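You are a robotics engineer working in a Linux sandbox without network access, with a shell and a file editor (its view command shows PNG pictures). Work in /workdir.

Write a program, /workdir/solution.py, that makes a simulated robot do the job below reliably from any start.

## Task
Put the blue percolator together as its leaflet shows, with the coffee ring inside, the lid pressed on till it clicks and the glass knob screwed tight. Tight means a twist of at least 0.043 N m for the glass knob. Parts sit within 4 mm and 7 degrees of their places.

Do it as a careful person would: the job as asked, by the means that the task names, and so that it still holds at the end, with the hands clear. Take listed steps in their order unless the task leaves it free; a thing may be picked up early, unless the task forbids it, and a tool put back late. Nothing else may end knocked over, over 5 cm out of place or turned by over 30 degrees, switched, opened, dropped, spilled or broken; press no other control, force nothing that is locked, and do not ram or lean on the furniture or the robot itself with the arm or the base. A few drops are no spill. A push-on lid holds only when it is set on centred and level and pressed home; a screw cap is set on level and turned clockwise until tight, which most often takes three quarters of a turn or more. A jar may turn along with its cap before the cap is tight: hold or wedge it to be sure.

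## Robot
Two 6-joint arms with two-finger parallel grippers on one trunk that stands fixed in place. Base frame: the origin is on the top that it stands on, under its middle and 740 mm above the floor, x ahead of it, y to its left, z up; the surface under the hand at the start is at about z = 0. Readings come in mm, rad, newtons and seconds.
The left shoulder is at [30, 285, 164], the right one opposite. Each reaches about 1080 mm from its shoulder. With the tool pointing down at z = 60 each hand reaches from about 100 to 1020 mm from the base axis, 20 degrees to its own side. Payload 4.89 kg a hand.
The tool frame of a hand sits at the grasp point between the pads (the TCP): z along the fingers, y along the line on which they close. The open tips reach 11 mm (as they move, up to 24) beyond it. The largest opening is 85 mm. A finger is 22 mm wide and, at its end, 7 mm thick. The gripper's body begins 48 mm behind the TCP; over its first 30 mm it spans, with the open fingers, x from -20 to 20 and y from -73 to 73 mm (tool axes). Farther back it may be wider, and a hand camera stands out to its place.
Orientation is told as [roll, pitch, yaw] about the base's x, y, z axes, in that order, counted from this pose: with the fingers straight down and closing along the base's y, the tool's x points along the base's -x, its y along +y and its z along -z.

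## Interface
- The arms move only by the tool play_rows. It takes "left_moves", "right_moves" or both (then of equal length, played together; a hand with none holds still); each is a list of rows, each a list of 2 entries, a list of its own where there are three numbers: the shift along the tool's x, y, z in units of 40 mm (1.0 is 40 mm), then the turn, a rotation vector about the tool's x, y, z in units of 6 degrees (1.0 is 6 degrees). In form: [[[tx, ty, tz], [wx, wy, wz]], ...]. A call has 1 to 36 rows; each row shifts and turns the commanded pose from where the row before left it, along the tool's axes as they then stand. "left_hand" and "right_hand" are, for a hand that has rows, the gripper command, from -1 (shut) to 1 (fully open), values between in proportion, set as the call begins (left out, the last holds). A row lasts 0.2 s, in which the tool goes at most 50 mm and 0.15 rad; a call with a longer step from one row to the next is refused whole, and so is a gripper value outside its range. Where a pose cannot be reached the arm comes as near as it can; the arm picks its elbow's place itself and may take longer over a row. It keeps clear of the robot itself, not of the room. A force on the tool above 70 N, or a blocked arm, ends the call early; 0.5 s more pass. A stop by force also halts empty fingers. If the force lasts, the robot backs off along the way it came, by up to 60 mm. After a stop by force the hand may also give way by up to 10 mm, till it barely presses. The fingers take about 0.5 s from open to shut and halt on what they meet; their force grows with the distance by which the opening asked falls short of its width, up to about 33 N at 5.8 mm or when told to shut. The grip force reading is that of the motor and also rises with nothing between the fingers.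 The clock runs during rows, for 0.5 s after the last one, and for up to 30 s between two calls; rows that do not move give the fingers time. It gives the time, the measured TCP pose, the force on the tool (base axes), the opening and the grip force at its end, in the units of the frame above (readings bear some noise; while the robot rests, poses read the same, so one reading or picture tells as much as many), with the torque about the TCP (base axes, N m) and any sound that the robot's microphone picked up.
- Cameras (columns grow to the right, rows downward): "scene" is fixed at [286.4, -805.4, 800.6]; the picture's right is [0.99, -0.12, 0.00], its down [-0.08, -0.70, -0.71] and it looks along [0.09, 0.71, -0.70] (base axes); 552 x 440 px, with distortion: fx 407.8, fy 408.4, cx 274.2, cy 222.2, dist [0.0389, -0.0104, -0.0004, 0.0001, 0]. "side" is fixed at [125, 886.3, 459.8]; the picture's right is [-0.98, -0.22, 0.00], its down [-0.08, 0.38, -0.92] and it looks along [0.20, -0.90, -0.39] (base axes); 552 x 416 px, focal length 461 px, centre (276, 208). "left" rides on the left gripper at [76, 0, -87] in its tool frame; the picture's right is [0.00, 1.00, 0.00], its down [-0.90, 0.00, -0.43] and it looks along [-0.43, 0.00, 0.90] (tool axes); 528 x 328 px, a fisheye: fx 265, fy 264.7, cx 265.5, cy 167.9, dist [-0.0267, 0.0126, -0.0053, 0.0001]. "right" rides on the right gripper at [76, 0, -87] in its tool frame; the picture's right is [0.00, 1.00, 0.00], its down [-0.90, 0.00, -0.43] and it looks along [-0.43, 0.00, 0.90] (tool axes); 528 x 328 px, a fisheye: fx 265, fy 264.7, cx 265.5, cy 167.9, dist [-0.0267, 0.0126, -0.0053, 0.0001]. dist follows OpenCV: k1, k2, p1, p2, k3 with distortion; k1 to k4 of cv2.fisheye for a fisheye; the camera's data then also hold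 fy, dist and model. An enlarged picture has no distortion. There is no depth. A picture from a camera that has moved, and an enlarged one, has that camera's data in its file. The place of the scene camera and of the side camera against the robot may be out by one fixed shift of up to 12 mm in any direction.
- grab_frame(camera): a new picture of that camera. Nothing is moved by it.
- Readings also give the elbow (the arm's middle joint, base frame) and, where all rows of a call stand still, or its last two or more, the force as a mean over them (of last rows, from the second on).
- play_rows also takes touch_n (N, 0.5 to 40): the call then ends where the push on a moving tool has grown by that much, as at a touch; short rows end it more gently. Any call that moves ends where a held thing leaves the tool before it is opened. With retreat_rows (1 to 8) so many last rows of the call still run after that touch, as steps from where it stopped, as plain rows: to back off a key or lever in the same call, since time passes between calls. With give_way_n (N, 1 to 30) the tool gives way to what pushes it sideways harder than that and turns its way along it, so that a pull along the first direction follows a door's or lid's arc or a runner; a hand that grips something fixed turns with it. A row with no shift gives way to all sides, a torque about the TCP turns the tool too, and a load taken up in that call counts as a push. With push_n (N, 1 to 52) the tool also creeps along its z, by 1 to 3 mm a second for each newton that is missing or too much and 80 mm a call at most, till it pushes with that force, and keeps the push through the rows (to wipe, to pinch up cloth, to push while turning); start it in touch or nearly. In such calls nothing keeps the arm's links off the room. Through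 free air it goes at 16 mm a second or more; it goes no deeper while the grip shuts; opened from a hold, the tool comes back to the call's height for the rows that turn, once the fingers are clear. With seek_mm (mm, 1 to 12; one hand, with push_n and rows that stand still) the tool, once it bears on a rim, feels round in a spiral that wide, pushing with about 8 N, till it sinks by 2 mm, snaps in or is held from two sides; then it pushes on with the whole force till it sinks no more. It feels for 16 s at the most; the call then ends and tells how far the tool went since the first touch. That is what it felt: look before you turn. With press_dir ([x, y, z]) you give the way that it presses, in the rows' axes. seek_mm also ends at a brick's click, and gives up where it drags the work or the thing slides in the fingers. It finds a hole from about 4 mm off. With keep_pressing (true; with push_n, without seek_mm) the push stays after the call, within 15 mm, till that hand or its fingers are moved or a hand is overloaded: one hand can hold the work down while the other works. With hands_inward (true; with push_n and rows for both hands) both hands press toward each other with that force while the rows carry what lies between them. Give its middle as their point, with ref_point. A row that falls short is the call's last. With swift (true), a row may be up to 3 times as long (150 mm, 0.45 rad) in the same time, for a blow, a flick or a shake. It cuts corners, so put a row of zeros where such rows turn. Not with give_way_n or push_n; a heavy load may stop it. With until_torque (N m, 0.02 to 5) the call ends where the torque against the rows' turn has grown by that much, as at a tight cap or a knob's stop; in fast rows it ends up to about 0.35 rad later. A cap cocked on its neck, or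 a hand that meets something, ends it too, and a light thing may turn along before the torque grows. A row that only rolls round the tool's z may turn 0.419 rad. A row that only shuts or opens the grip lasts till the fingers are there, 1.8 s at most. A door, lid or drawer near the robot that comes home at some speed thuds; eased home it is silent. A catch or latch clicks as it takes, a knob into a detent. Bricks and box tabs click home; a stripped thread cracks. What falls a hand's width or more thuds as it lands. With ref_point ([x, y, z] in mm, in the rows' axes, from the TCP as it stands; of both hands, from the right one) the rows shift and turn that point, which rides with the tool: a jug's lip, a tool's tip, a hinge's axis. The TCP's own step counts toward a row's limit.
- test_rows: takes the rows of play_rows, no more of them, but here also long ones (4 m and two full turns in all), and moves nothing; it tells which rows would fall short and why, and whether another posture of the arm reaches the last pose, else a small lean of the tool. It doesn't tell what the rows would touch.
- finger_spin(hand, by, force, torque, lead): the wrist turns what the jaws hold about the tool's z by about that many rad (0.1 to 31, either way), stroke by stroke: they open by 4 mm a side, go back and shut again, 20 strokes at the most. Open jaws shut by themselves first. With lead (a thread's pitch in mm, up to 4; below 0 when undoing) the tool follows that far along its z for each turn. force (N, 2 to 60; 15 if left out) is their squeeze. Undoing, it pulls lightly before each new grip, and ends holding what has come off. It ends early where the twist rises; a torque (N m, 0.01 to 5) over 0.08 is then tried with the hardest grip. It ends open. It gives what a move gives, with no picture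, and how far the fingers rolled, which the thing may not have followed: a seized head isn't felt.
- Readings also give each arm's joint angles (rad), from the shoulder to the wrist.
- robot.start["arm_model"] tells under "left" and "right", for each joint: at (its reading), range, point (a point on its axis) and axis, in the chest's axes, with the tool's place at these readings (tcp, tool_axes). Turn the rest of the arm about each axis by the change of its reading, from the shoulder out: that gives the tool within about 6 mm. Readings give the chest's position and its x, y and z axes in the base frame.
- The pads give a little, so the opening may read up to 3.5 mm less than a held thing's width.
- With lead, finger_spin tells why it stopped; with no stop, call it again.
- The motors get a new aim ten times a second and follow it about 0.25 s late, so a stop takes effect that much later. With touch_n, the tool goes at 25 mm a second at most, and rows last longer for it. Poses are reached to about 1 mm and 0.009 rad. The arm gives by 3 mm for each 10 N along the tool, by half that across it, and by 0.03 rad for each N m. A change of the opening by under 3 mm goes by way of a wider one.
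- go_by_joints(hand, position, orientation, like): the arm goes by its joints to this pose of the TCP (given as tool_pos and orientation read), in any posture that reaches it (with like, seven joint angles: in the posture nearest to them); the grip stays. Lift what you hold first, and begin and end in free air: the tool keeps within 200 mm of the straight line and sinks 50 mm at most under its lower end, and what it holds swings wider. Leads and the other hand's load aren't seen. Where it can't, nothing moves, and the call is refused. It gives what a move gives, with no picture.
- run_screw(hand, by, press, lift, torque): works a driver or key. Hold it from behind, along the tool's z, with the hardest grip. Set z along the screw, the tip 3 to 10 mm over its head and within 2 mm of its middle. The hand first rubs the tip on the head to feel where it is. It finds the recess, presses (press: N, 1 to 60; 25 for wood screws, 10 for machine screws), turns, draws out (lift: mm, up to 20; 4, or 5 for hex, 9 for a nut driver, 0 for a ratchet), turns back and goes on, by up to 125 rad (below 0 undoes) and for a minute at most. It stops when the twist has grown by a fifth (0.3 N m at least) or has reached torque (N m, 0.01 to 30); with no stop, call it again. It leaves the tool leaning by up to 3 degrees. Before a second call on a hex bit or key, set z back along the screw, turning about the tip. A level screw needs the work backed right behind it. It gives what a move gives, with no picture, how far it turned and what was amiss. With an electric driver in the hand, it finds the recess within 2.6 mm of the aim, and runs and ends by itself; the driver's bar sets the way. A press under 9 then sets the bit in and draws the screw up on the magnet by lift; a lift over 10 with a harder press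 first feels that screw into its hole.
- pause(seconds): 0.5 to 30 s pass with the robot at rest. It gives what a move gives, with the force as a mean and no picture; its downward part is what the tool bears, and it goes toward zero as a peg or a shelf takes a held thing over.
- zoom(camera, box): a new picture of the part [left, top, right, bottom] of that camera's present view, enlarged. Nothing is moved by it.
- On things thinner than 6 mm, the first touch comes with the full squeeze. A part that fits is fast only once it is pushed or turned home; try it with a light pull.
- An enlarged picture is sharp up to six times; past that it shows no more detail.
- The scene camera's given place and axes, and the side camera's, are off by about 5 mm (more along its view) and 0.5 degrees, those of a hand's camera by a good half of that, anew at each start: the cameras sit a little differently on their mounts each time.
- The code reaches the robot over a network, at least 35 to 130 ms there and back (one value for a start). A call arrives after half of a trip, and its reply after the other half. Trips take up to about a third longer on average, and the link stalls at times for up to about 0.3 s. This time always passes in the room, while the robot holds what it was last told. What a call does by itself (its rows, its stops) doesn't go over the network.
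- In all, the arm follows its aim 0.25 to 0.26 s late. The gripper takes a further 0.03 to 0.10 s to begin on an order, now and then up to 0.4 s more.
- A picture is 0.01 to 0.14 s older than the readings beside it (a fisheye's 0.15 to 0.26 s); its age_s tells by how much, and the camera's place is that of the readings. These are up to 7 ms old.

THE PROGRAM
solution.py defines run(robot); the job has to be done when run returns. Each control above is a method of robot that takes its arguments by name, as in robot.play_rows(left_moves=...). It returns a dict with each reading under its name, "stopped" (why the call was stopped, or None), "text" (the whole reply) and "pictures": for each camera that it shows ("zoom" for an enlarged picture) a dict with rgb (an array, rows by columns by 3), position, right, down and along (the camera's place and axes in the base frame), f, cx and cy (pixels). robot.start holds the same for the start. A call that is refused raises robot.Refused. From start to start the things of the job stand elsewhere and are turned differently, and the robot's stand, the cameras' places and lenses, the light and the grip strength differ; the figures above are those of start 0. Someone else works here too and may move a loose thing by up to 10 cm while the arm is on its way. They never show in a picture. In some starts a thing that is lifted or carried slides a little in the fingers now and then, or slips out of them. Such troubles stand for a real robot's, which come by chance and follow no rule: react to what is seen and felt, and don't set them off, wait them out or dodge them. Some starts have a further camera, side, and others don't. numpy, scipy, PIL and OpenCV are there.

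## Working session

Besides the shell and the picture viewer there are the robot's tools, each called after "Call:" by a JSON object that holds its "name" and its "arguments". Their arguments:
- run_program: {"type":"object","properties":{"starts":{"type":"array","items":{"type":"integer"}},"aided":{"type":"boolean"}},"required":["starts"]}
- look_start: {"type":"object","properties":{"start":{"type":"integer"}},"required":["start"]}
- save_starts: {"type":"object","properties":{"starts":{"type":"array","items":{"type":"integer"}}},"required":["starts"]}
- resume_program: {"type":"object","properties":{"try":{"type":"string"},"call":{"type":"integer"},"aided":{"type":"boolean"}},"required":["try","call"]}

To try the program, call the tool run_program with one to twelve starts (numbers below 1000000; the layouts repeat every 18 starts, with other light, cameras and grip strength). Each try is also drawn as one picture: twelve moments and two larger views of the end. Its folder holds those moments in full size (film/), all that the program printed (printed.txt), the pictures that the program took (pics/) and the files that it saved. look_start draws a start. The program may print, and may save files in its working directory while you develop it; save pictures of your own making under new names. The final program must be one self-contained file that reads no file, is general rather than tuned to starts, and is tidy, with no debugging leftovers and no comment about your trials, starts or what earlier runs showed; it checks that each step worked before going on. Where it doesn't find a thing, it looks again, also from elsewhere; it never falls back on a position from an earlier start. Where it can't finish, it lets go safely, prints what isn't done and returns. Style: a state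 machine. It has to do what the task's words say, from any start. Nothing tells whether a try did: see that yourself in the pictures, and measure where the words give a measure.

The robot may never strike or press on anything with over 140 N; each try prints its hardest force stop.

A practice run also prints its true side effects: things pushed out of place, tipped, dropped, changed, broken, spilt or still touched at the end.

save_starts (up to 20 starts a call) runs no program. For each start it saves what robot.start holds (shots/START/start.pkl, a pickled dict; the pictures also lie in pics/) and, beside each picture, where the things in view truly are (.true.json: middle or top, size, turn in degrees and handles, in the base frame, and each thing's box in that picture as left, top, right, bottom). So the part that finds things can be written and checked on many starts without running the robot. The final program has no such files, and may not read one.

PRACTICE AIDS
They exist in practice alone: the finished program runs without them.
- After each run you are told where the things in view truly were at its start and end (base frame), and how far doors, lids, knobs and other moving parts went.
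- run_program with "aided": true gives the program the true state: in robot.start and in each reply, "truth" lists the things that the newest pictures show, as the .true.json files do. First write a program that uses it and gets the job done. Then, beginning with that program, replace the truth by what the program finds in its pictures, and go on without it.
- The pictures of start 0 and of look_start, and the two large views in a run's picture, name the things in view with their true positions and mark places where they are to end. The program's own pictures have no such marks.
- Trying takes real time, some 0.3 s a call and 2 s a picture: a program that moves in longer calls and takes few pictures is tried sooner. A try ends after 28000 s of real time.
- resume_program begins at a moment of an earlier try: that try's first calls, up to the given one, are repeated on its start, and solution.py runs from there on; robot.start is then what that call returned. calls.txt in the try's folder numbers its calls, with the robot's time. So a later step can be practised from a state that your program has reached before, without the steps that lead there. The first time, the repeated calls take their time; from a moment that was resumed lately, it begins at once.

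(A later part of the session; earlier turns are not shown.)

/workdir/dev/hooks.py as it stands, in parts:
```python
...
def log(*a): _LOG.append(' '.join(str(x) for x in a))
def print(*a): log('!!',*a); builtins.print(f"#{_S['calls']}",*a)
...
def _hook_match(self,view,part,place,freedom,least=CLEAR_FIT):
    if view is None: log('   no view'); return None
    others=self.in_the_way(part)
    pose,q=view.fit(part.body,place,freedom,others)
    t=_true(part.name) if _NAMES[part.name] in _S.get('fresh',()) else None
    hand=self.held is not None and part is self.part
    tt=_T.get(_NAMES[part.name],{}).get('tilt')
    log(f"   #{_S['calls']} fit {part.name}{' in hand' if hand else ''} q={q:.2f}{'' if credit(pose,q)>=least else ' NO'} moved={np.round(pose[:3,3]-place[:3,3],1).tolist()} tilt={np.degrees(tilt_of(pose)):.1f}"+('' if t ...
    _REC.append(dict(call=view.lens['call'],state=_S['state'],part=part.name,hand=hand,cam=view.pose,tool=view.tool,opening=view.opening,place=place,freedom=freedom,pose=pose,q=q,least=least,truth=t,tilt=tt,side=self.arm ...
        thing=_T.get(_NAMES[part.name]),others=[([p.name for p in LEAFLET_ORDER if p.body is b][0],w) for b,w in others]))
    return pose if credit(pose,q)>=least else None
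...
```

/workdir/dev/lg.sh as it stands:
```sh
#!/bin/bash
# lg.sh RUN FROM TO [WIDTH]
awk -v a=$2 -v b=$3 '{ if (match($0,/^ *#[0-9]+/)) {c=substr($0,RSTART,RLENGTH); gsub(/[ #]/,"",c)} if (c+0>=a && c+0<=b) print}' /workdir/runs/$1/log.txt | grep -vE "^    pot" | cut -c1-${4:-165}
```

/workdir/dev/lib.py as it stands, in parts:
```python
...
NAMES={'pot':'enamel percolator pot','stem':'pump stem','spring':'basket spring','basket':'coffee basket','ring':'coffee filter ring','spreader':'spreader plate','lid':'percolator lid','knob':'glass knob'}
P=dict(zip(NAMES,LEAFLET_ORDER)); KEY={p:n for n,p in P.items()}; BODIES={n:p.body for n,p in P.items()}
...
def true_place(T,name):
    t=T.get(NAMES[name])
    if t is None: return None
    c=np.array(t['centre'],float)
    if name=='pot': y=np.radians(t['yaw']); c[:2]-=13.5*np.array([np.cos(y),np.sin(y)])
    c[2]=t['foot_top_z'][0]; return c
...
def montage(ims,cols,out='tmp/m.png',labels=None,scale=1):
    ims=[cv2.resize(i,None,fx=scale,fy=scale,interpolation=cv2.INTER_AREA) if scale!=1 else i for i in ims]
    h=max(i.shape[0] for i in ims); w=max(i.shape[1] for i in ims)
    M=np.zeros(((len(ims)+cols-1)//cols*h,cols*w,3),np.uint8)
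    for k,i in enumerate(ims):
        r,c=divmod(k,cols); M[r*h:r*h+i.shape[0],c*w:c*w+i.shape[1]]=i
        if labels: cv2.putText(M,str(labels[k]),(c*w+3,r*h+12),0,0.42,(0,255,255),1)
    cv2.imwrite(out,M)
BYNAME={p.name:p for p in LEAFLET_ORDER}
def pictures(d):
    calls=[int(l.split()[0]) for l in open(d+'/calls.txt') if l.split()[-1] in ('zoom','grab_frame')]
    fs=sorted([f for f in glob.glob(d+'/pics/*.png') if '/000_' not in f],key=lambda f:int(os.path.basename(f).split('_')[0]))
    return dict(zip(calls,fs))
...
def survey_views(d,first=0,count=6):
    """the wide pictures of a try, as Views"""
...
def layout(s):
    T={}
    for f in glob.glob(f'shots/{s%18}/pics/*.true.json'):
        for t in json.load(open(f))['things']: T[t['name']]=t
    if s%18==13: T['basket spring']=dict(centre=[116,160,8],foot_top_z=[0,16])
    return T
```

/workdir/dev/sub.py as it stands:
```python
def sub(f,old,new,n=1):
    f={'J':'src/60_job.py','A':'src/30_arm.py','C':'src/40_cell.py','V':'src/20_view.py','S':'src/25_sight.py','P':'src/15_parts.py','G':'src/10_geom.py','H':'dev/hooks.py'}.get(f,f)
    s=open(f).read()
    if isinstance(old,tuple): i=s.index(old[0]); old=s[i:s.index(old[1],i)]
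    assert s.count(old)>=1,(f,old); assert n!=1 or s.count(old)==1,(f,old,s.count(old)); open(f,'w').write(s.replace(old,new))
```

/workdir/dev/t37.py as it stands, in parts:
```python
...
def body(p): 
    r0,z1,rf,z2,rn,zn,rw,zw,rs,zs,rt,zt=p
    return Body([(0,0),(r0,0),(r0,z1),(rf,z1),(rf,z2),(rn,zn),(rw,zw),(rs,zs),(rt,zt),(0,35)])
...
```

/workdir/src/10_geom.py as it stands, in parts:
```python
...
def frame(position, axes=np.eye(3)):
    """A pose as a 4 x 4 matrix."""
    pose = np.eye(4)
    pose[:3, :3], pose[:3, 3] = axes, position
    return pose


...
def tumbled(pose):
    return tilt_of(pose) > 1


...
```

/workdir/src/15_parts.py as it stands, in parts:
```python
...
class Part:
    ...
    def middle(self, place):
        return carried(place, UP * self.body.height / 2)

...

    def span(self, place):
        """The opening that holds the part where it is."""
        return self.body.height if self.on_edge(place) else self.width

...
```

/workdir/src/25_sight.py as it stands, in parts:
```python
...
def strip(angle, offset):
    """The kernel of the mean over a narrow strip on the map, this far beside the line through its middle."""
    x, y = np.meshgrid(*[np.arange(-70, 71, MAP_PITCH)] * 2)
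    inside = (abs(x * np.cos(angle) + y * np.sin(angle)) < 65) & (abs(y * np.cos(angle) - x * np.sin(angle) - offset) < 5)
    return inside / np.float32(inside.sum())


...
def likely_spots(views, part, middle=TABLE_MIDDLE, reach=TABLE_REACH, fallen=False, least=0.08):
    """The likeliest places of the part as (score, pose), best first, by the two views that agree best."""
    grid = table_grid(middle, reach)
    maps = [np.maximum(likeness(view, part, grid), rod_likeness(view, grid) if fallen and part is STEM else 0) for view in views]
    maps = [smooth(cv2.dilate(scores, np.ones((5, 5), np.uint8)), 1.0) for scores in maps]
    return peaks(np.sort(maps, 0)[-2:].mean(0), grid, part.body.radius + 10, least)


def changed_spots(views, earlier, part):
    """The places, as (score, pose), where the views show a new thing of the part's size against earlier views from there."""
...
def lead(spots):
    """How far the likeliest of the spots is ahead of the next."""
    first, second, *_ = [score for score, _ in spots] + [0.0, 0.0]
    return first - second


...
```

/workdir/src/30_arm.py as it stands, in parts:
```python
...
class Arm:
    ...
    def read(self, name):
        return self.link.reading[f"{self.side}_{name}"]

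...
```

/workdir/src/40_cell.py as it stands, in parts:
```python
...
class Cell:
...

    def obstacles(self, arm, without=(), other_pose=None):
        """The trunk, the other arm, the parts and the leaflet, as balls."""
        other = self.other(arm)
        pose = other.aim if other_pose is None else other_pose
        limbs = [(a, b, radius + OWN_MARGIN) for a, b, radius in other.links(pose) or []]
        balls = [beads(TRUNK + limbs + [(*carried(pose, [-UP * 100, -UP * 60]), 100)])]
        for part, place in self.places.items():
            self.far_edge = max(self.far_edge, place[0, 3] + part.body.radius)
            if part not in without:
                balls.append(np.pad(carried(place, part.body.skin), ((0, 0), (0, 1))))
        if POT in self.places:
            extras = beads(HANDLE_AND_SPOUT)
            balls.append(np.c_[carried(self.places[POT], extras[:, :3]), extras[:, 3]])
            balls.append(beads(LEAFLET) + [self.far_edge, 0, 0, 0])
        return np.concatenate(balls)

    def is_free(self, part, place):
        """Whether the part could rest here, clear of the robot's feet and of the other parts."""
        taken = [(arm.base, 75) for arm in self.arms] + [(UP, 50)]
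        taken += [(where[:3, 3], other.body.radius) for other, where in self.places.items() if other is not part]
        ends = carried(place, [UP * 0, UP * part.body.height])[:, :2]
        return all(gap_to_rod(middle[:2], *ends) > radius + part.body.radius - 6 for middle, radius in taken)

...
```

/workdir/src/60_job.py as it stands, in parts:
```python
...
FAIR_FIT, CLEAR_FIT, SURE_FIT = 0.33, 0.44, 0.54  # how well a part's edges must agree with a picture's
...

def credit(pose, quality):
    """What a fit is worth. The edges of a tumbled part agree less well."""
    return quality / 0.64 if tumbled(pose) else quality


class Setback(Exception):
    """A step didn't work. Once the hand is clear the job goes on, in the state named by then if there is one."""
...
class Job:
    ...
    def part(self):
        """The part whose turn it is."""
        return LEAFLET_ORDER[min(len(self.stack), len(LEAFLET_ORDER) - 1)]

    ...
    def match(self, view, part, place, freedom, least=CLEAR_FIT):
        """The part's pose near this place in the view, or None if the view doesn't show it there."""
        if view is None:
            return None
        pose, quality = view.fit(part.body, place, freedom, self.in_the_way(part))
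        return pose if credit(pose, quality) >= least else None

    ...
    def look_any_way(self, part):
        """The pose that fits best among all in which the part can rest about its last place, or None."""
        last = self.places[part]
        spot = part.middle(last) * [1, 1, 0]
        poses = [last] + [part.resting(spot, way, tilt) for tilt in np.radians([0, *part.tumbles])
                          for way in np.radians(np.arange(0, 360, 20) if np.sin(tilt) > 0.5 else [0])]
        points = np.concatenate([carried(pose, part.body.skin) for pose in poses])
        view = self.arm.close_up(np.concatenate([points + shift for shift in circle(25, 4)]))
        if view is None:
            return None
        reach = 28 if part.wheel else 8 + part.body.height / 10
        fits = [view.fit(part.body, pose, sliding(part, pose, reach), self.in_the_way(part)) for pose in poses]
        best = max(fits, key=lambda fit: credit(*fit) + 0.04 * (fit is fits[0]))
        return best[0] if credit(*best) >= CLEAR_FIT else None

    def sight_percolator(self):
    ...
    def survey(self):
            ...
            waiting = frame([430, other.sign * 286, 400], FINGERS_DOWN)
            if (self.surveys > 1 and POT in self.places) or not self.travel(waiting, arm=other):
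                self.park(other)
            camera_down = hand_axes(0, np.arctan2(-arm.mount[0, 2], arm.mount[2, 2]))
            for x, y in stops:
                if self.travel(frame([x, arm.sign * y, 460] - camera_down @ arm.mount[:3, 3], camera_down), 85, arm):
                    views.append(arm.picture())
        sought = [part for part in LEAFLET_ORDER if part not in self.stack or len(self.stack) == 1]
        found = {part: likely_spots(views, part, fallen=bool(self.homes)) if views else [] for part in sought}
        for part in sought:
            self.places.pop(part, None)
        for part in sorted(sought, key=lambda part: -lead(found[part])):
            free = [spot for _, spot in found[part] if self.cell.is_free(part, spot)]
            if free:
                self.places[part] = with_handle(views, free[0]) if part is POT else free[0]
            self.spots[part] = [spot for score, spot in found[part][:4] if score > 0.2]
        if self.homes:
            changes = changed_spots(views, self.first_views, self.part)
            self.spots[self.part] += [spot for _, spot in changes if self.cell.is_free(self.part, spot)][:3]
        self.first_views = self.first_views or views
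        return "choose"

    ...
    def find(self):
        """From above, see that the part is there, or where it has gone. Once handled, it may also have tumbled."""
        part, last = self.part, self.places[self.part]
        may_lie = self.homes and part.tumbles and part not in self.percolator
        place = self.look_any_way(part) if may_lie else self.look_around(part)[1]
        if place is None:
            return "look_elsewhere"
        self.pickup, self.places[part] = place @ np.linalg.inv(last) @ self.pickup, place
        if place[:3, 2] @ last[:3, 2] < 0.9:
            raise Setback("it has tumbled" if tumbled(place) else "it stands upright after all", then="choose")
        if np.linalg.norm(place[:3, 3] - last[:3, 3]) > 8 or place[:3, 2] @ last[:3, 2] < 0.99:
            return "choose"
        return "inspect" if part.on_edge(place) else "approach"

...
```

```bash
cd /workdir; cat dev/lib.py; cat dev/snap.py; ls runs/047_start75/pics | head -60; grep -vE "fit pot|correction|test_rows" runs/047_start75/log.txt | cut -c1-175 | sed -n 1,70p
```

```text
import sys,os,json,pickle,glob,time
import numpy as np,cv2
os.chdir('/workdir')
for f in sorted(glob.glob('src/[0-5]*.py')): exec(compile(open(f).read(),f,'exec'))
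NAMES={'pot':'enamel percolator pot','stem':'pump stem','spring':'basket spring','basket':'coffee basket','ring':'coffee filter ring','spreader':'spreader plate','lid':'percolator lid','knob':'glass knob'}
P=dict(zip(NAMES,LEAFLET_ORDER)); KEY={p:n for n,p in P.items()}; BODIES={n:p.body for n,p in P.items()}
def load(path):
    d=json.load(open(path[:-4]+'.json'))
    d={k:(np.array(v) if isinstance(v,list) else v) for k,v in d.items()}
    d['rgb']=cv2.imread(path)[:,:,::-1].copy(); return d
def true_place(T,name):
    t=T.get(NAMES[name])
    if t is None: return None
    c=np.array(t['centre'],float)
    if name=='pot': y=np.radians(t['yaw']); c[:2]-=13.5*np.array([np.cos(y),np.sin(y)])
    c[2]=t['foot_top_z'][0]; return c
def overlay(view,body,pose,scale=1,col=(0,255,0),im=None):
    if im is None: im=cv2.resize(np.ascontiguousarray(view.lens['rgb'][:,:,::-1]),None,fx=scale,fy=scale,interpolation=cv2.INTER_CUBIC)
    eye=carried(np.linalg.inv(pose),view.pose[:3,3]); p,w=body.edges(eye)
    for u,v in view.project(carried(pose,p)):
        cv2.circle(im,(int(((u+.5)*scale-.5)*16),int(((v+.5)*scale-.5)*16)),14,col,-1,cv2.LINE_AA,4)
    return im
def montage(ims,cols,out='tmp/m.png',labels=None,scale=1):
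    ims=[cv2.resize(i,None,fx=scale,fy=scale,interpolation=cv2.INTER_AREA) if scale!=1 else i for i in ims]
    h=max(i.shape[0] for i in ims); w=max(i.shape[1] for i in ims)
    M=np.zeros(((len(ims)+cols-1)//cols*h,cols*w,3),np.uint8)
    for k,i in enumerate(ims):
        r,c=divmod(k,cols); M[r*h:r*h+i.shape[0],c*w:c*w+i.shape[1]]=i
        if labels: cv2.putText(M,str(labels[k]),(c*w+3,r*h+12),0,0.42,(0,255,255),1)
    cv2.imwrite(out,M)
BYNAME={p.name:p for p in LEAFLET_ORDER}
def pictures(d):
    calls=[int(l.split()[0]) for l in open(d+'/calls.txt') if l.split()[-1] in ('zoom','grab_frame')]
    fs=sorted([f for f in glob.glob(d+'/pics/*.png') if '/000_' not in f],key=lambda f:int(os.path.basename(f).split('_')[0]))
    return dict(zip(calls,fs))
def records(pattern,part=None,state=None,hand=None):
    out=[]
    for f in sorted(glob.glob(f'runs/{pattern}/rec.pkl')):
        d=os.path.dirname(f); files=pictures(d)
        for r in pickle.load(open(f,'rb')):
            if part and r['part']!=P[part].name: continue
            if state and r['state'] not in state: continue
            if hand is not None and r['hand']!=hand: continue
            r['run']=d[5:]; r["file"]=files.get(r["call"]); out.append(r)
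    return out
def view_of(r):
    v=View(load(r['file']),np.eye(4),r['tool'],r['opening']); v.pose=r['cam']; return v
def others_of(r): return [(BYNAME[n].body,w) for n,w in r['others']]
def show(r,pose=None,body=None,gamma=0.8):
    v=view_of(r); body=body or BYNAME[r['part']].body; pose=r['pose'] if pose is None else pose
    im=((np.ascontiguousarray(v.lens['rgb'][:,:,::-1])/255.)**gamma*255).astype(np.uint8)
    p,a=v.edges(body,pose,others_of(r))
    if len(p):
      for u,w in v.project(carried(pose,p)): cv2.circle(im,(int(u*16),int(w*16)),14,(0,255,0),-1,cv2.LINE_AA,4)
    return im
MOUNT=None
def survey_views(d,first=0,count=6):
    """the wide pictures of a try, as Views"""
    global MOUNT
    if MOUNT is None:
        class R: start=pickle.load(open('shots/0/start.pkl','rb'))
        MOUNT=Arm(Link(R),'left').mount
    fs=[f for c,f in sorted(pictures(d).items()) if 'zoom' not in f][first:first+count]
    out=[]
    for f in fs:
        p=load(f); out.append(View(p,np.eye(4),camera_pose(p)@np.linalg.inv(MOUNT),85.0))
    return out
def layout(s):
    T={}
    for f in glob.glob(f'shots/{s%18}/pics/*.true.json'):
        for t in json.load(open(f))['things']: T[t['name']]=t
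    if s%18==13: T['basket spring']=dict(centre=[116,160,8],foot_top_z=[0,16])
    return T
import os,sys,re
os.chdir('/workdir')
import glob
_s='\n\n'.join(open(f).read() for f in sorted(glob.glob('src/*.py')))
STATES=[]; RESUME=None
exec(compile(_s,'all','exec')); exec(open('dev/hooks.py').read())
class _R:
    start={}
    class Refused(Exception): pass
    def test_rows(self,**k): return dict(text='ok')
def job(run,call):
    st,blob=pickle.load(open(f'runs/{run}/snap.pkl','rb'))[call]; return _restore(_R(),blob)
000_left.json
000_left.png
000_right.json
000_right.png
000_scene.json
000_scene.png
000_side.json
000_side.png
006_left.json
006_left.png
009_left.json
009_left.png
013_left.json
013_left.png
019_right.json
019_right.png
022_right.json
022_right.png
026_right.json
026_right.png
034_zoom.json
034_zoom.png
037_zoom.json
037_zoom.png
041_zoom.json
041_zoom.png
044_zoom.json
044_zoom.png
048_zoom.json
048_zoom.png
051_zoom.json
051_zoom.png
052_zoom.json
052_zoom.png
056_zoom.json
056_zoom.png
061_zoom.json
061_zoom.png
072_left.json
072_left.png
082_left.json
082_left.png
088_left.json
088_left.png
092_left.json
092_left.png
095_left.json
095_left.png
101_right.json
101_right.png
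104_right.json
104_right.png
108_right.json
108_right.png
115_zoom.json
115_zoom.png
121_zoom.json
121_zoom.png
128_zoom.json
128_zoom.png
#0 t=0 survey pump stem
    pot [258. -26.] 1 true [257. -27.   0.] tilt 0 (-90, -88.0)
    pump stem [472. 352.] [[472.0, 352.0]] true [474. 356.   0.] tilt 0 
    spring [242.  86.] 4 true [244.  89.   0.] tilt 0 
    basket [422. 168.] 2 true [422. 170.   0.] tilt 0 
    coffee ring [ 72. 214.] 1 true [ 72. 216.   0.] tilt 0 
    spreader plate [ 408. -280.] 1 true [ 410. -277.    0.] tilt 0 
    lid [ 194. -250.] 1 true [ 194. -249.    0.] tilt 0 
    glass knob [ 360. -134.] 1 true [ 360. -134.    0.] tilt 0 
#22 t=25 choose pump stem
#24 t=40 calibrate basket
#43 t=65 choose basket
    left lean -20 roll 0.0
#45 t=71 find basket
   #46 fit basket q=0.75 moved=[0.5, 2.0, 0.0] tilt=0.0 err=[0.5, 0.0, 0.0] true tilt 0
#46 t=71 approach basket
   #48 p=[417.7, 172.5, 85.6] F=[-0.4, 0.3, 0.7] Tz=0.0 w=33.9 None 
   #49 fit basket q=0.69 moved=[0.1, -0.2, 0.0] tilt=0.0 err=[0.6, -0.2, 0.0] true tilt 0
#53 t=83 grasp basket
   #54 p=[417.5, 171.2, 52.6] F=[0.1, 0.1, 0.4] Tz=0.02 w=33.9 None 
#58 t=90 carry basket
   OFF pot [256.5 -26.5] -88.0 
   OFF pot [256.5 -26.5] -88.0 
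!! basket tipped [452. 166.] -> [451.0, 175.0, 44.0] tilt 90 
#66 t=108 choose basket
#66 t=108 survey basket
    pot [258. -26.] 1 true [257. -27.   0.] tilt 0 (-90, -88.0)
    basket [560. -40.] [[408.0, -258.0], [478.0, 184.0]] true [451. 175. -12.] tilt 90 
    pump stem [474. 356.] 4 true [474. 356.   0.] tilt 0 
    spring [244.  88.] 3 true [244.  89.   0.] tilt 0 
    coffee ring [ 72. 216.] 1 true [ 72. 216.   0.] tilt 0 
    spreader plate [ 410. -278.] 1 true [ 410. -277.    0.] tilt 0 
    lid [ 194. -250.] 1 true [ 194. -249.    0.] tilt 0 
    glass knob [ 360. -134.] 1 true [ 360. -134.    0.] tilt 0 
    cpu 14
#88 t=138 choose basket
    left lean -20 roll -0.3
#92 t=164 find basket
   #93 any basket {0: 0.09, 90: 0.43} -> ([582.7, -2.4, 44.0], 90, 86) true [451.0, 175.0, 44.0] 90 17.0
!! basket, find: it has tumbled
#93 t=164 recover basket
#95 t=169 choose basket
    left lean 20 roll -2.7
#97 t=175 find basket
   #98 any basket {90: 0.38, 0: 0.07} -> ([590.8, -22.2, 44.0], 90, 1) true [451.0, 175.0, 44.0] 90 17.0
!! basket, find: it has tumbled
#98 t=175 recover basket
#100 t=180 choose basket
    left lean 20 roll 2.0
#103 t=189 find basket
   #104 any basket {90: 0.34, 0: 0.12} -> ([578.4, -14.0, 44.0], 90, -2) true [451.0, 175.0, 44.0] 90 17.0
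#104 t=189 choose basket
    left lean 20 roll 1.9
#106 t=193 find basket
   #107 any basket {90: 0.33, 0: 0.13} -> ([579.0, -14.5, 44.0], 90, -5) true [451.0, 175.0, 44.0] 90 17.0
#107 t=193 inspect basket
   #109 p=[731.4, -18.2, 298.3] F=[-2.8, 0.9, 0.9] Tz=0.11 w=74.2 row 11 (left hand): the force on the tool passed its limit at 80 N (the readings are from after the stop); th
!! basket, inspect: stopped in row 11 (left hand): the force on the tool passed its limit at 80 N (the readings are from after the stop); the commanded pose is now the measure
#109 t=198 recover basket
#110 t=201 choose basket
    left lean 20 roll 1.8
#112 t=205 find basket
   #113 any basket {90: 0.28, 0: 0.13} -> None true [279.0, 132.0, 44.0] 90 -165.0
#113 t=205 look_elsewhere basket
#113 t=205 choose basket
    left lean -20 roll -0.7
#115 t=213 find basket
   #116 any basket {0: 0.09, 90: 0.27} -> None true [92.0, 83.0, 44.0] 90 14.0
#116 t=213 look_elsewhere basket
#116 t=213 survey basket
```

```bash
cd /workdir; cat > dev/t60.py <<'E'
exec(open('dev/lib.py').read())
d='runs/047_start75/pics/'
ims=[cv2.imread(d+f+'.png') for f in ['092_left','088_left','104_right','115_zoom']]
montage(ims,2)
E
python3 dev/t60.py
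```

```text
(no output)
```

View /workdir/tmp/m.png

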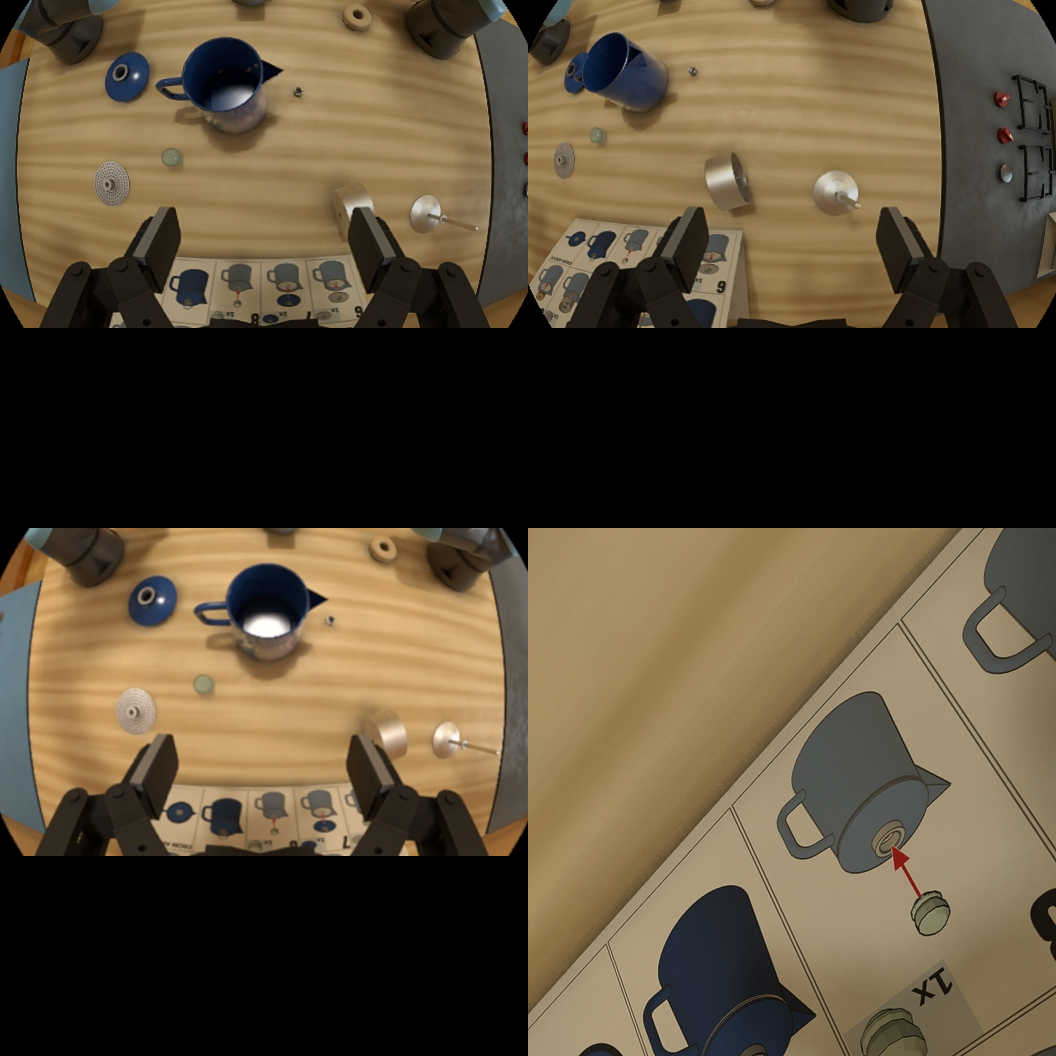

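```bash
cd /workdir; cat > dev/t61.py <<'E'
exec(open('dev/lib.py').read())
for s in range(18):
    T=layout(s)
    if s==0: print(list(T)); print([t for n,t in T.items() if 'leaf' in n or 'instr' in n or 'card' in n])
    fe=max(true_place(T,n)[0]+P[n].body.radius for n in P if NAMES[n] in T)
    ys=[true_place(T,n)[1] for n in P if NAMES[n] in T]
    for n,t in T.items():
        if n not in NAMES.values(): print(s,'far',round(fe),'y',round(min(ys)),round(max(ys)),n,t.get('centre'),t.get('size'),t.get('yaw'),t.get('foot_top_z'))
E
python3 dev/t61.py | cut -c1-400 | head -60
```

```text
['enamel percolator pot', 'pump stem', 'basket spring', 'coffee basket', 'coffee filter ring', 'spreader plate', 'percolator lid', 'glass knob', 'percolator leaflet']
[{'name': 'percolator leaflet', 'centre': [633.0, 45.0, 133.0], 'size': [420.0, 193.0, 265.0], 'yaw': -92.0, 'tilt': 0, 'foot_top_z': [0.0, 265.0], 'box': [20, 95, 343, 302]}]
0 far 485 y -435 429 percolator leaflet [633.0, 45.0, 133.0] [420.0, 193.0, 265.0] -92.0 [0.0, 265.0]
1 far 537 y -300 464 percolator leaflet [640.0, 120.0, 133.0] [420.0, 193.0, 265.0] -93.0 [0.0, 265.0]
2 far 448 y -491 361 percolator leaflet [630.0, 30.0, 133.0] [420.0, 193.0, 265.0] -94.0 [0.0, 265.0]
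3 far 514 y -277 356 percolator leaflet [640.0, -18.0, 133.0] [420.0, 193.0, 265.0] -89.0 [0.0, 265.0]
4 far 401 y -298 303 percolator leaflet [599.0, -25.0, 133.0] [420.0, 193.0, 265.0] -90.0 [0.0, 265.0]
5 far 480 y -202 250 percolator leaflet [599.0, 25.0, 133.0] [420.0, 193.0, 265.0] -90.0 [0.0, 265.0]
6 far 508 y -248 279 percolator leaflet [649.0, 75.0, 133.0] [420.0, 193.0, 265.0] -90.0 [0.0, 265.0]
7 far 354 y -448 248 percolator leaflet [534.0, -101.0, 133.0] [420.0, 193.0, 265.0] -87.0 [0.0, 265.0]
8 far 478 y -475 299 percolator leaflet [648.0, -11.0, 133.0] [420.0, 193.0, 265.0] -90.0 [0.0, 265.0]
9 far 464 y -428 276 percolator leaflet [584.0, -97.0, 133.0] [420.0, 193.0, 265.0] -92.0 [0.0, 265.0]
10 far 534 y -431 298 percolator leaflet [605.0, 50.0, 133.0] [420.0, 193.0, 265.0] -99.0 [0.0, 265.0]
11 far 509 y -356 564 percolator leaflet [643.0, 182.0, 133.0] [420.0, 193.0, 265.0] -89.0 [0.0, 265.0]
12 far 459 y -312 397 percolator leaflet [649.0, -25.0, 133.0] [420.0, 193.0, 265.0] -90.0 [0.0, 265.0]
13 far 481 y -273 372 percolator leaflet [599.0, 25.0, 133.0] [420.0, 193.0, 265.0] -90.0 [0.0, 265.0]
14 far 539 y -236 337 percolator leaflet [653.0, -85.0, 133.0] [420.0, 193.0, 265.0] -90.0 [0.0, 265.0]
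14 far 539 y -236 337 burner cap [440.0, 710.0, 8.0] [45.0, 45.0, 15.0] -90.0 [0.0, 15.0]
15 far 421 y -369 339 percolator leaflet [577.0, 49.0, 133.0] [420.0, 193.0, 265.0] -90.0 [0.0, 265.0]
16 far 512 y -447 343 percolator leaflet [599.0, -25.0, 133.0] [420.0, 193.0, 265.0] -90.0 [0.0, 265.0]
17 far 380 y -265 365 percolator leaflet [579.0, 88.0, 133.0] [420.0, 193.0, 265.0] -92.0 [0.0, 265.0]
```

```bash
cd /workdir; cat dev/t56.py | head -40; cat > dev/t62.py <<'E'
exec(open('dev/lib.py').read())
import re
for run in ['047_start72','047_start74','047_start75','047_start78']:
    d='runs/'+run
    pics=sorted((c,f) for c,f in pictures(d).items() if 'zoom' not in f)
    calls=[c for c,f in pics]
    L=open(d+'/log.txt').read().split('\n')
    first=survey_views(d,0,6)
    for i,l in enumerate(L):
        m=re.match(r'#(\d+) t=\d+ survey (basket|coffee ring)',l)
        if m:
            c=int(m[1]); part=BYNAME[m[2]]
            e=next(int(re.match(r'#(\d+)',x)[1]) for x in L[i+1:] if x.startswith('#')) if any(x.startswith('#') for x in L[i+1:]) else c
            idx=[k for k,x in enumerate(calls) if c<x<=e]
            if not idx: continue
            vs=survey_views(d,idx[0],len(idx))
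            tr=[x for x in L[i+1:i+4] if x.strip().startswith(part.name)]
            print(run,c,len(idx),part.name,tr[0].split('true')[-1] if tr else '',[(round(float(s),3),p[:2,3].round().tolist()) for s,p in changed_spots(vs,first,part)[:5]])
E
python3 dev/t62.py
```

```text
exec(open('dev/lib.py').read())
s=open('src/60_job.py').read(); exec(s[:s.index('class Setback')])
R=[r for r in records('045*',state=['wheel']) if r['thing']['tilt']==90]
rng=np.random.default_rng(0); ims=[]
for r in R:
    v=view_of(r); mid=BASKET.middle(r['place'])*[1,1,0]; ax=r['place'][:3,2]; w0=np.arctan2(ax[1],ax[0])
    a=rng.uniform(0,6.3); spot=mid+22*np.array([np.cos(a),np.sin(a),0]); t0=time.time()
    poses=[BASKET.resting(spot,w,np.pi/2) for w in np.radians(np.arange(0,360,20))]+[BASKET.resting(spot)]
    fits=[v.fit(BASKET.body,p,sliding(BASKET,p,float(sys.argv[1]))) for p in poses]
    best,q=max(fits[:-1],key=lambda f:f[1]); b=best[:3,2]
    two=[v.fit(BASKET.body,p,sliding(BASKET,p,4))[1] for p in (BASKET.resting(BASKET.middle(best)*[1,1,0],np.arctan2(b[1],b[0])+k+(0 if b@ax>0 else np.pi),np.pi/2) for k in (0,np.pi))]
    print(r['run'][-2:],r['kind'],r['d'],f"q {q:.2f} upright {fits[-1][1]:.2f} err",(BASKET.middle(best)-mid)[:2].round(),'ang',round(np.degrees(wrap(np.arctan2(b[1],b[0])-w0))),'right/wrong',np.round(two,2),round(time.time()-t0))
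    ims.append(show(r,best))
montage(ims,7,'tmp/v.png',scale=0.42)
047_start72 65 6 basket  [270. 168. -14.] tilt 90  [(0.228, [286.0, 168.0]), (0.085, [230.0, 236.0]), (0.071, [354.0, 112.0]), (0.042, [198.0, 154.0])]
047_start72 125 6 basket  [170. 192. -12.] tilt 90  [(0.196, [202.0, 190.0]), (0.075, [116.0, 210.0]), (0.043, [258.0, 122.0]), (0.043, [146.0, 122.0])]
047_start72 182 3 basket  [165. 254.   0.] tilt 0  [(0.189, [198.0, 194.0]), (0.087, [14.0, 396.0]), (0.085, [196.0, 282.0]), (0.072, [150.0, 120.0]), (0.066, [-150.0, 502.0])]
047_start72 267 6 basket  [481. -83.   0.] tilt 0  [(0.2, [472.0, -78.0]), (0.057, [206.0, 102.0])]
047_start72 334 6 coffee ring  [320. 295. -11.] tilt 90  [(0.309, [330.0, 284.0]), (0.285, [468.0, -64.0]), (0.086, [482.0, -124.0]), (0.085, [344.0, 344.0]), (0.082, [208.0, 104.0])]
047_start74 69 6 basket  [436.  16. -15.] tilt 90  [(0.248, [438.0, 4.0]), (0.133, [156.0, -650.0]), (0.11, [10.0, -400.0]), (0.098, [194.0, -458.0]), (0.094, [284.0, -336.0])]
047_start74 151 3 basket  [344. 339. -17.] tilt 90  [(0.24, [144.0, 598.0]), (0.222, [50.0, 698.0]), (0.211, [232.0, 588.0]), (0.13, [56.0, 610.0]), (0.117, [328.0, 360.0])]
047_start74 181 8 basket  [344. 339. -17.] tilt 90  []
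047_start74 212 6 basket  [344. 339. -17.] tilt 90  []
047_start75 66 6 basket  [451. 175. -12.] tilt 90  [(0.046, [478.0, 184.0])]
047_start75 116 8 basket  [ 92.  83. -18.] tilt 90  []
047_start75 147 6 basket  [ 92.  83. -18.] tilt 90  []
047_start75 230 6 basket  [376. 147.   0.] tilt 0  [(0.271, [338.0, 368.0]), (0.263, [140.0, 44.0]), (0.197, [420.0, 400.0]), (0.197, [648.0, 350.0]), (0.187, [172.0, -38.0])]
047_start75 271 6 basket  [374. 140.   0.] tilt 0  [(0.279, [382.0, 410.0]), (0.25, [138.0, 44.0]), (0.213, [648.0, 348.0]), (0.186, [370.0, 136.0]), (0.183, [170.0, -38.0])]
047_start75 322 6 basket  [372. 145.   0.] tilt 0  [(0.307, [430.0, 434.0]), (0.259, [138.0, 42.0]), (0.189, [368.0, 140.0]), (0.187, [648.0, 384.0]), (0.187, [344.0, 454.0])]
047_start75 364 6 basket  [357. 136.   0.] tilt 0  [(0.31, [432.0, 432.0]), (0.256, [164.0, 10.0]), (0.249, [356.0, 132.0]), (0.186, [648.0, 392.0]), (0.184, [346.0, 452.0])]
047_start78 67 6 basket  [341. -49.  -9.] tilt 90  [(0.225, [344.0, -62.0]), (0.139, [298.0, -536.0]), (0.126, [138.0, -582.0]), (0.122, [262.0, -322.0]), (0.101, [220.0, -400.0])]
047_start78 150 6 basket  [478. -15. -15.] tilt 90  [(0.18, [474.0, -26.0])]
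047_start78 272 6 coffee ring  [189. 347.  -8.] tilt 90  [(0.347, [436.0, -82.0]), (0.215, [200.0, 330.0]), (0.214, [486.0, -46.0]), (0.171, [492.0, -108.0]), (0.141, [430.0, -20.0])]
047_start78 326 8 coffee ring  [189. 347.  -8.] tilt 90  []
047_start78 361 6 coffee ring  [189. 347.  -8.] tilt 90  []
```

```bash
cd /workdir; cat runs/047_start72/printed.txt | cut -c1-150; cat runs/047_start78/printed.txt | cut -c1-150
```

```text
#65 basket tipped [268. 161.] -> [270.0, 168.0, 44.0] tilt 90 
#92 basket, find: it has tumbled
#100 basket, find: it has tumbled
#123 basket, grasp: it slipped out of the fingers
#152 basket, find: it has tumbled
#160 basket, find: it has tumbled
#181 basket, put_back: it slipped out of the fingers
#217 basket, find: it has tumbled
#225 basket, find: it has tumbled
#260   holds basket true tilt 0 after 9 setbacks
#267 basket tipped [379. -66.] -> [481.0, -83.0, 23.0] tilt 0 
#307   holds basket true tilt 0 after 1 setbacks
#334 coffee ring tipped [321. 302.] -> [320.0, 295.0, 31.0] tilt 90 
#364 coffee ring, find: it has tumbled
#409   holds coffee ring true tilt 0 after 2 setbacks
sounds thud calls 414 pics 88 real 1080
#63 basket, carry: the arm fell short
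#65 basket, recover: the arm fell short
#96 basket, find: it has tumbled
#142   holds basket true tilt 0 after 3 setbacks
#150 basket tipped [474. -24.] -> [478.0, -15.0, 44.0] tilt 90 
#180 basket, find: it has tumbled
#218 basket, approach: it isn't where it was
#236   holds basket true tilt 0 after 3 setbacks
#247 coffee ring, approach: it isn't where it was
#272 coffee ring tipped [188. 359.] -> [189.0, 347.0, 30.0] tilt 90 
#299 coffee ring, find: it has tumbled
#359 coffee ring, find: it has tumbled
#386 coffee ring, find: it has tumbled
#388 GIVE UP coffee ring it isn't to be found where a hand can take it [189.0, 347.0, 30.0] 90
sounds  calls 388 pics 85 real 954
```

```bash
cd /workdir; dev/lg.sh 047_start72 108 125 230; dev/lg.sh 047_start72 170 182 230; dev/lg.sh 047_start72 232 250 200; echo; dev/lg.sh 047_start78 294 326 170
```

```text
   #108 any basket {90: 0.55, 0: 0.12} -> ([269.9, 167.9, 44.0], 90, 77) true [270.0, 168.0, 44.0] 90 167.0
#110 t=199 approach basket
   #112 p=[284.2, 164.6, 120.2] F=[1.3, 0.1, 0.6] Tz=-0.01 w=65.4 None 
   #113 fit basket q=0.63 moved=[-0.1, 0.2, 0.0] tilt=90.0 err=[-5.3, -21.6, 58.0] true tilt 90
#114 t=207 grasp basket
   #115 p=[284.7, 164.4, 86.6] F=[0.4, -0.3, 0.5] Tz=0.0 w=65.4 None 
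   #123 p=[284.3, 165.2, 110.1] F=[0.2, -0.4, 0.1] Tz=-0.03 w=0.0 row 4 (left hand): the held thing left the tool; the commanded pose is now the measured one 
!! basket, grasp: it slipped out of the fingers
#123 t=218 recover basket
#125 t=222 choose basket
#125 t=222 survey basket
    basket [218.  60.] [[228.0, -80.0], [200.0, 190.0], [114.0, 210.0], [268.0, 134.0]] true [170. 192. -12.] tilt 90 
    pump stem [  50. -552.] 4 true [212.  64.   0.] tilt 0 
    spring [320. 432.] 4 true [320. 429.   0.] tilt 0 
    coffee ring [400. 212.] 1 true [403. 212.   0.] tilt 0 
    spreader plate [214. -86.] 1 true [216. -85.   0.] tilt 0 
    lid [ 354. -438.] 1 true [ 353. -435.    0.] tilt 0 
    glass knob [ 120. -252.] 1 true [ 117. -252.    0.] tilt 0 
    cpu 13
#170 t=309 approach basket
   #172 p=[182.6, 189.1, 121.6] F=[-1.4, 0.4, -0.2] Tz=0.02 w=65.1 None 
   #173 fit basket q=0.60 moved=[-0.2, 0.1, 0.0] tilt=90.0 err=[-5.8, -20.7, 56.0] true tilt 90
#175 t=318 grasp basket
   #176 p=[184.1, 189.8, 84.7] F=[0.9, 0.1, -0.3] Tz=-0.02 w=65.1 None 
#179 t=324 put_back basket
   #181 p=[138.7, 180.1, 263.5] F=[0.0, -1.3, -0.4] Tz=-0.02 w=0.0 row 21 (left hand): the held thing left the tool; the commanded pose is now the measured one thud
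!! basket, put_back: it slipped out of the fingers
#181 t=329 recover basket
#182 t=330 choose basket
#182 t=330 survey basket
    basket [234.  48.] [[220.0, -88.0], [198.0, 194.0], [196.0, 282.0], [150.0, 120.0]] true [165. 254.   0.] tilt 0 
    pump stem [  46. -542.] 4 true [212.  64.   0.] tilt 0 
    spring [324. 442.] 1 true [320. 429.   0.] tilt 0 
    coffee ring [404. 216.] 1 true [403. 212.   0.] tilt 0 
    spreader plate [216. -86.] 1 true [216. -85.   0.] tilt 0 
    lid [ 354. -438.] 1 true [ 353. -435.    0.] tilt 0 
    glass knob [ 120. -252.] 1 true [ 117. -252.    0.] tilt 0 
#234 t=433 find basket
   #235 any basket {0: 0.07, 90: 0.22} -> None true [165.0, 254.0, 23.0] 0 -67.0
#235 t=433 look_elsewhere basket
#235 t=433 choose basket
    left lean -10 roll 1.9
#237 t=440 find basket
   #238 any basket {0: 0.84, 90: 0.2} -> ([165.2, 255.0, 22.5], 0, 0) true [165.0, 254.0, 23.0] 0 -67.0
#238 t=440 choose basket
    right lean -20 roll 0.7
#243 t=460 find basket
   #244 any basket {0: 0.72, 90: 0.18} -> ([166.7, 254.2, 22.5], 0, 0) true [165.0, 254.0, 23.0] 0 -67.0
#244 t=460 approach basket
   #246 p=[166.2, 248.8, 84.7] F=[0.1, 0.0, -0.4] Tz=-0.01 w=33.9 None 
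   #247 fit basket q=0.66 moved=[-0.5, 0.1, 0.0] tilt=0.0 err=[1.2, 0.3, 0.0] true tilt 0
#249 t=472 grasp basket
   #250 p=[167.3, 248.0, 50.1] F=[0.8, -0.2, -0.2] Tz=-0.01 w=33.9 None 

#294 t=502 choose coffee ring
#294 t=502 look_elsewhere coffee ring
#294 t=502 choose coffee ring
    left lean 20 roll -0.7
#298 t=525 find coffee ring
   #299 any coffee ring {0: 0.06, 90: 0.48} -> ([188.1, 347.6, 30.8], 90, 161) true [189.0, 347.0, 30.0] 90 72.0
!! coffee ring, find: it has tumbled
#299 t=525 recover coffee ring
#301 t=530 choose coffee ring
#301 t=530 look_elsewhere coffee ring
#301 t=530 choose coffee ring
#303 t=536 calibrate coffee ring
   #306 fit pot q=0.68 moved=[1.7, -0.1, 1.7] tilt=0.0 err=[1.1, -2.7, 1.7] true tilt 0
   #309 fit pot q=0.72 moved=[2.2, 2.5, 1.2] tilt=0.0 err=[3.3, -0.2, 1.2] true tilt 0
   #312 fit pot q=0.65 moved=[-1.4, 1.9, 1.7] tilt=0.0 err=[1.9, 1.7, 1.7] true tilt 0
   #315 fit pot q=0.72 moved=[-1.8, 0.8, 0.8] tilt=0.0 err=[0.1, 2.5, 0.8] true tilt 0
   #318 fit pot q=0.62 moved=[-1.8, -1.6, 1.9] tilt=0.0 err=[-1.7, 0.9, 1.9] true tilt 0
   #321 fit pot q=0.70 moved=[0.7, -2.0, 1.2] tilt=0.0 err=[-1.1, -1.1, 1.2] true tilt 0
   correction [-0.64 -2.73  0.4 ] [-0.09 -0.02 -0.23] misfit 0.08
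   #322 fit pot q=0.71 moved=[1.6, 1.2, 0.0] tilt=0.0 err=[0.6, 0.2, 0.0] true tilt 0
#322 t=560 choose coffee ring
    right lean 0 roll -1.9
#325 t=570 find coffee ring
   #326 any coffee ring {0: 0.06, 90: 0.14} -> None true [189.0, 347.0, 30.0] 90 72.0
#326 t=570 look_elsewhere coffee ring
#326 t=570 choose coffee ring
#326 t=570 look_elsewhere coffee ring
#326 t=570 survey coffee ring
    coffee ring [182. 346.] [] true [189. 347.  -8.] tilt 90 
    pump stem [320. 170.] 4 true [323. 170.   0.] tilt 0 
    spring [194. 200.] 2 true [195. 199.   0.] tilt 0 
    basket [450. -78.] 2 true [450. -78.   0.] tilt 0 
    spreader plate [178.  98.] 1 true [179.  98.   0.] tilt 0 
    lid [ 454. -248.] 1 true [ 455. -248.    0.] tilt 0 
    glass knob [322.  36.] 1 true [325.  38.   0.] tilt 0 
    cpu 17
```

```bash
cd /workdir; cp -r src tmp/src_047; cat dev/sub.py; cat > tmp/ed.py <<'E'
exec(open('dev/sub.py').read())
sub('C','''            self.far_edge = max(self.far_edge, place[0, 3] + part.body.radius)
            if part not in without:
''','''            if part not in without:
''')
sub('C','''    def obstacles(self, arm''','''    def widen(self, parts):
        """Move the far edge out to these parts, which are known to stand on the table."""
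        self.far_edge = max([self.far_edge] + [self.places[part][0, 3] + part.body.radius for part in parts])

    def obstacles(self, arm''')
sub('J','''def credit(pose, quality):
    """What a fit is worth. The edges of a tumbled part agree less well."""
    return quality / 0.64 if tumbled(pose) else quality


''','')
sub('P','''    def span(self, place):''','''    def credit(self, pose, quality):
        """What a fit is worth. The edges of a tumbled part agree less well."""
        return quality / (0.9 if self.wheel else 0.64) if tumbled(pose) else quality

    def span(self, place):''')
sub('J','''        return pose if credit(pose, quality) >= least else None''','''        return pose if part.credit(pose, quality) >= least else None''')
sub('J','''        best = max(fits, key=lambda fit: credit(*fit) + 0.04 * (fit is fits[0]))
        return best[0] if credit(*best) >= CLEAR_FIT else None
''','''        pose, quality = max(fits, key=lambda fit: part.credit(*fit) + 0.04 * (fit is fits[0]))
        on_leaflet = tumbled(pose) and part.middle(pose)[0] > self.cell.far_edge  # its drawings can pass for a lying part
        return pose if part.credit(pose, quality) >= CLEAR_FIT and not on_leaflet else None
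''')
sub('J','''        for part in sorted(sought, key=lambda part: -lead(found[part])):
''','''        for part in sorted(sought, key=lambda part: (part is lost, -lead(found[part]))):
''')
sub('J','''        found = {part: likely_spots(views, part, fallen=bool(self.homes)) if views else [] for part in sought}
''','''        lost = self.part if self.homes else None  # a part that has been in the hand may lie anyhow
        found = {part: likely_spots(views, part, fallen=part is lost) if views else [] for part in sought}
''')
sub('J','''        if self.homes:
            changes = changed_spots(views, self.first_views, self.part)
            self.spots[self.part] += [spot for _, spot in changes if self.cell.is_free(self.part, spot)][:3]
        self.first_views = self.first_views or views
''','''        if lost:
            changes = [spot for _, spot in changed_spots(views, self.first_views, lost) if self.cell.is_free(lost, spot)]
            self.spots[lost] += changes[:5] + [frame(self.homes[0])]
        if not self.first_views:
            self.first_views = views
            self.cell.widen(self.places)
''')
sub('J','''        self.pickup, self.places[part] = place @ np.linalg.inv(last) @ self.pickup, place
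        if place[:3, 2] @ last[:3, 2] < 0.9:
''','''        self.pickup, self.places[part] = place @ np.linalg.inv(last) @ self.pickup, place
        self.cell.widen([] if tumbled(place) else [part])
        if place[:3, 2] @ last[:3, 2] < 0.9:
''')
s=open('dev/hooks.py').read().replace("if credit(pose,q)","if part.credit(pose,q)"); open('dev/hooks.py','w').write(s)
E
python3 tmp/ed.py; grep -n "credit" src/*.py dev/hooks.py | cut -c1-140
```

```text
def sub(f,old,new,n=1):
    f={'J':'src/60_job.py','A':'src/30_arm.py','C':'src/40_cell.py','V':'src/20_view.py','S':'src/25_sight.py','P':'src/15_parts.py','G':'src/10_geom.py','H':'dev/hooks.py'}.get(f,f)
    s=open(f).read()
    if isinstance(old,tuple): i=s.index(old[0]); old=s[i:s.index(old[1],i)]
    assert s.count(old)>=1,(f,old); assert n!=1 or s.count(old)==1,(f,old,s.count(old)); open(f,'w').write(s.replace(old,new))
src/15_parts.py:92:    def credit(self, pose, quality):
src/60_job.py:237:        return pose if part.credit(pose, quality) >= least else None
src/60_job.py:271:        pose, quality = max(fits, key=lambda fit: part.credit(*fit) + 0.04 * (fit is fits[0]))
src/60_job.py:273:        return pose if part.credit(pose, quality) >= CLEAR_FIT and not on_leaflet else None
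dev/hooks.py:41:    log(f"   #{_S['calls']} fit {part.name}{' in hand' if hand else ''} q={q:.2f}{'' if part.credit(pose,q)>=least else ' NO
dev/hooks.py:44:    return pose if part.credit(pose,q)>=least else None
```

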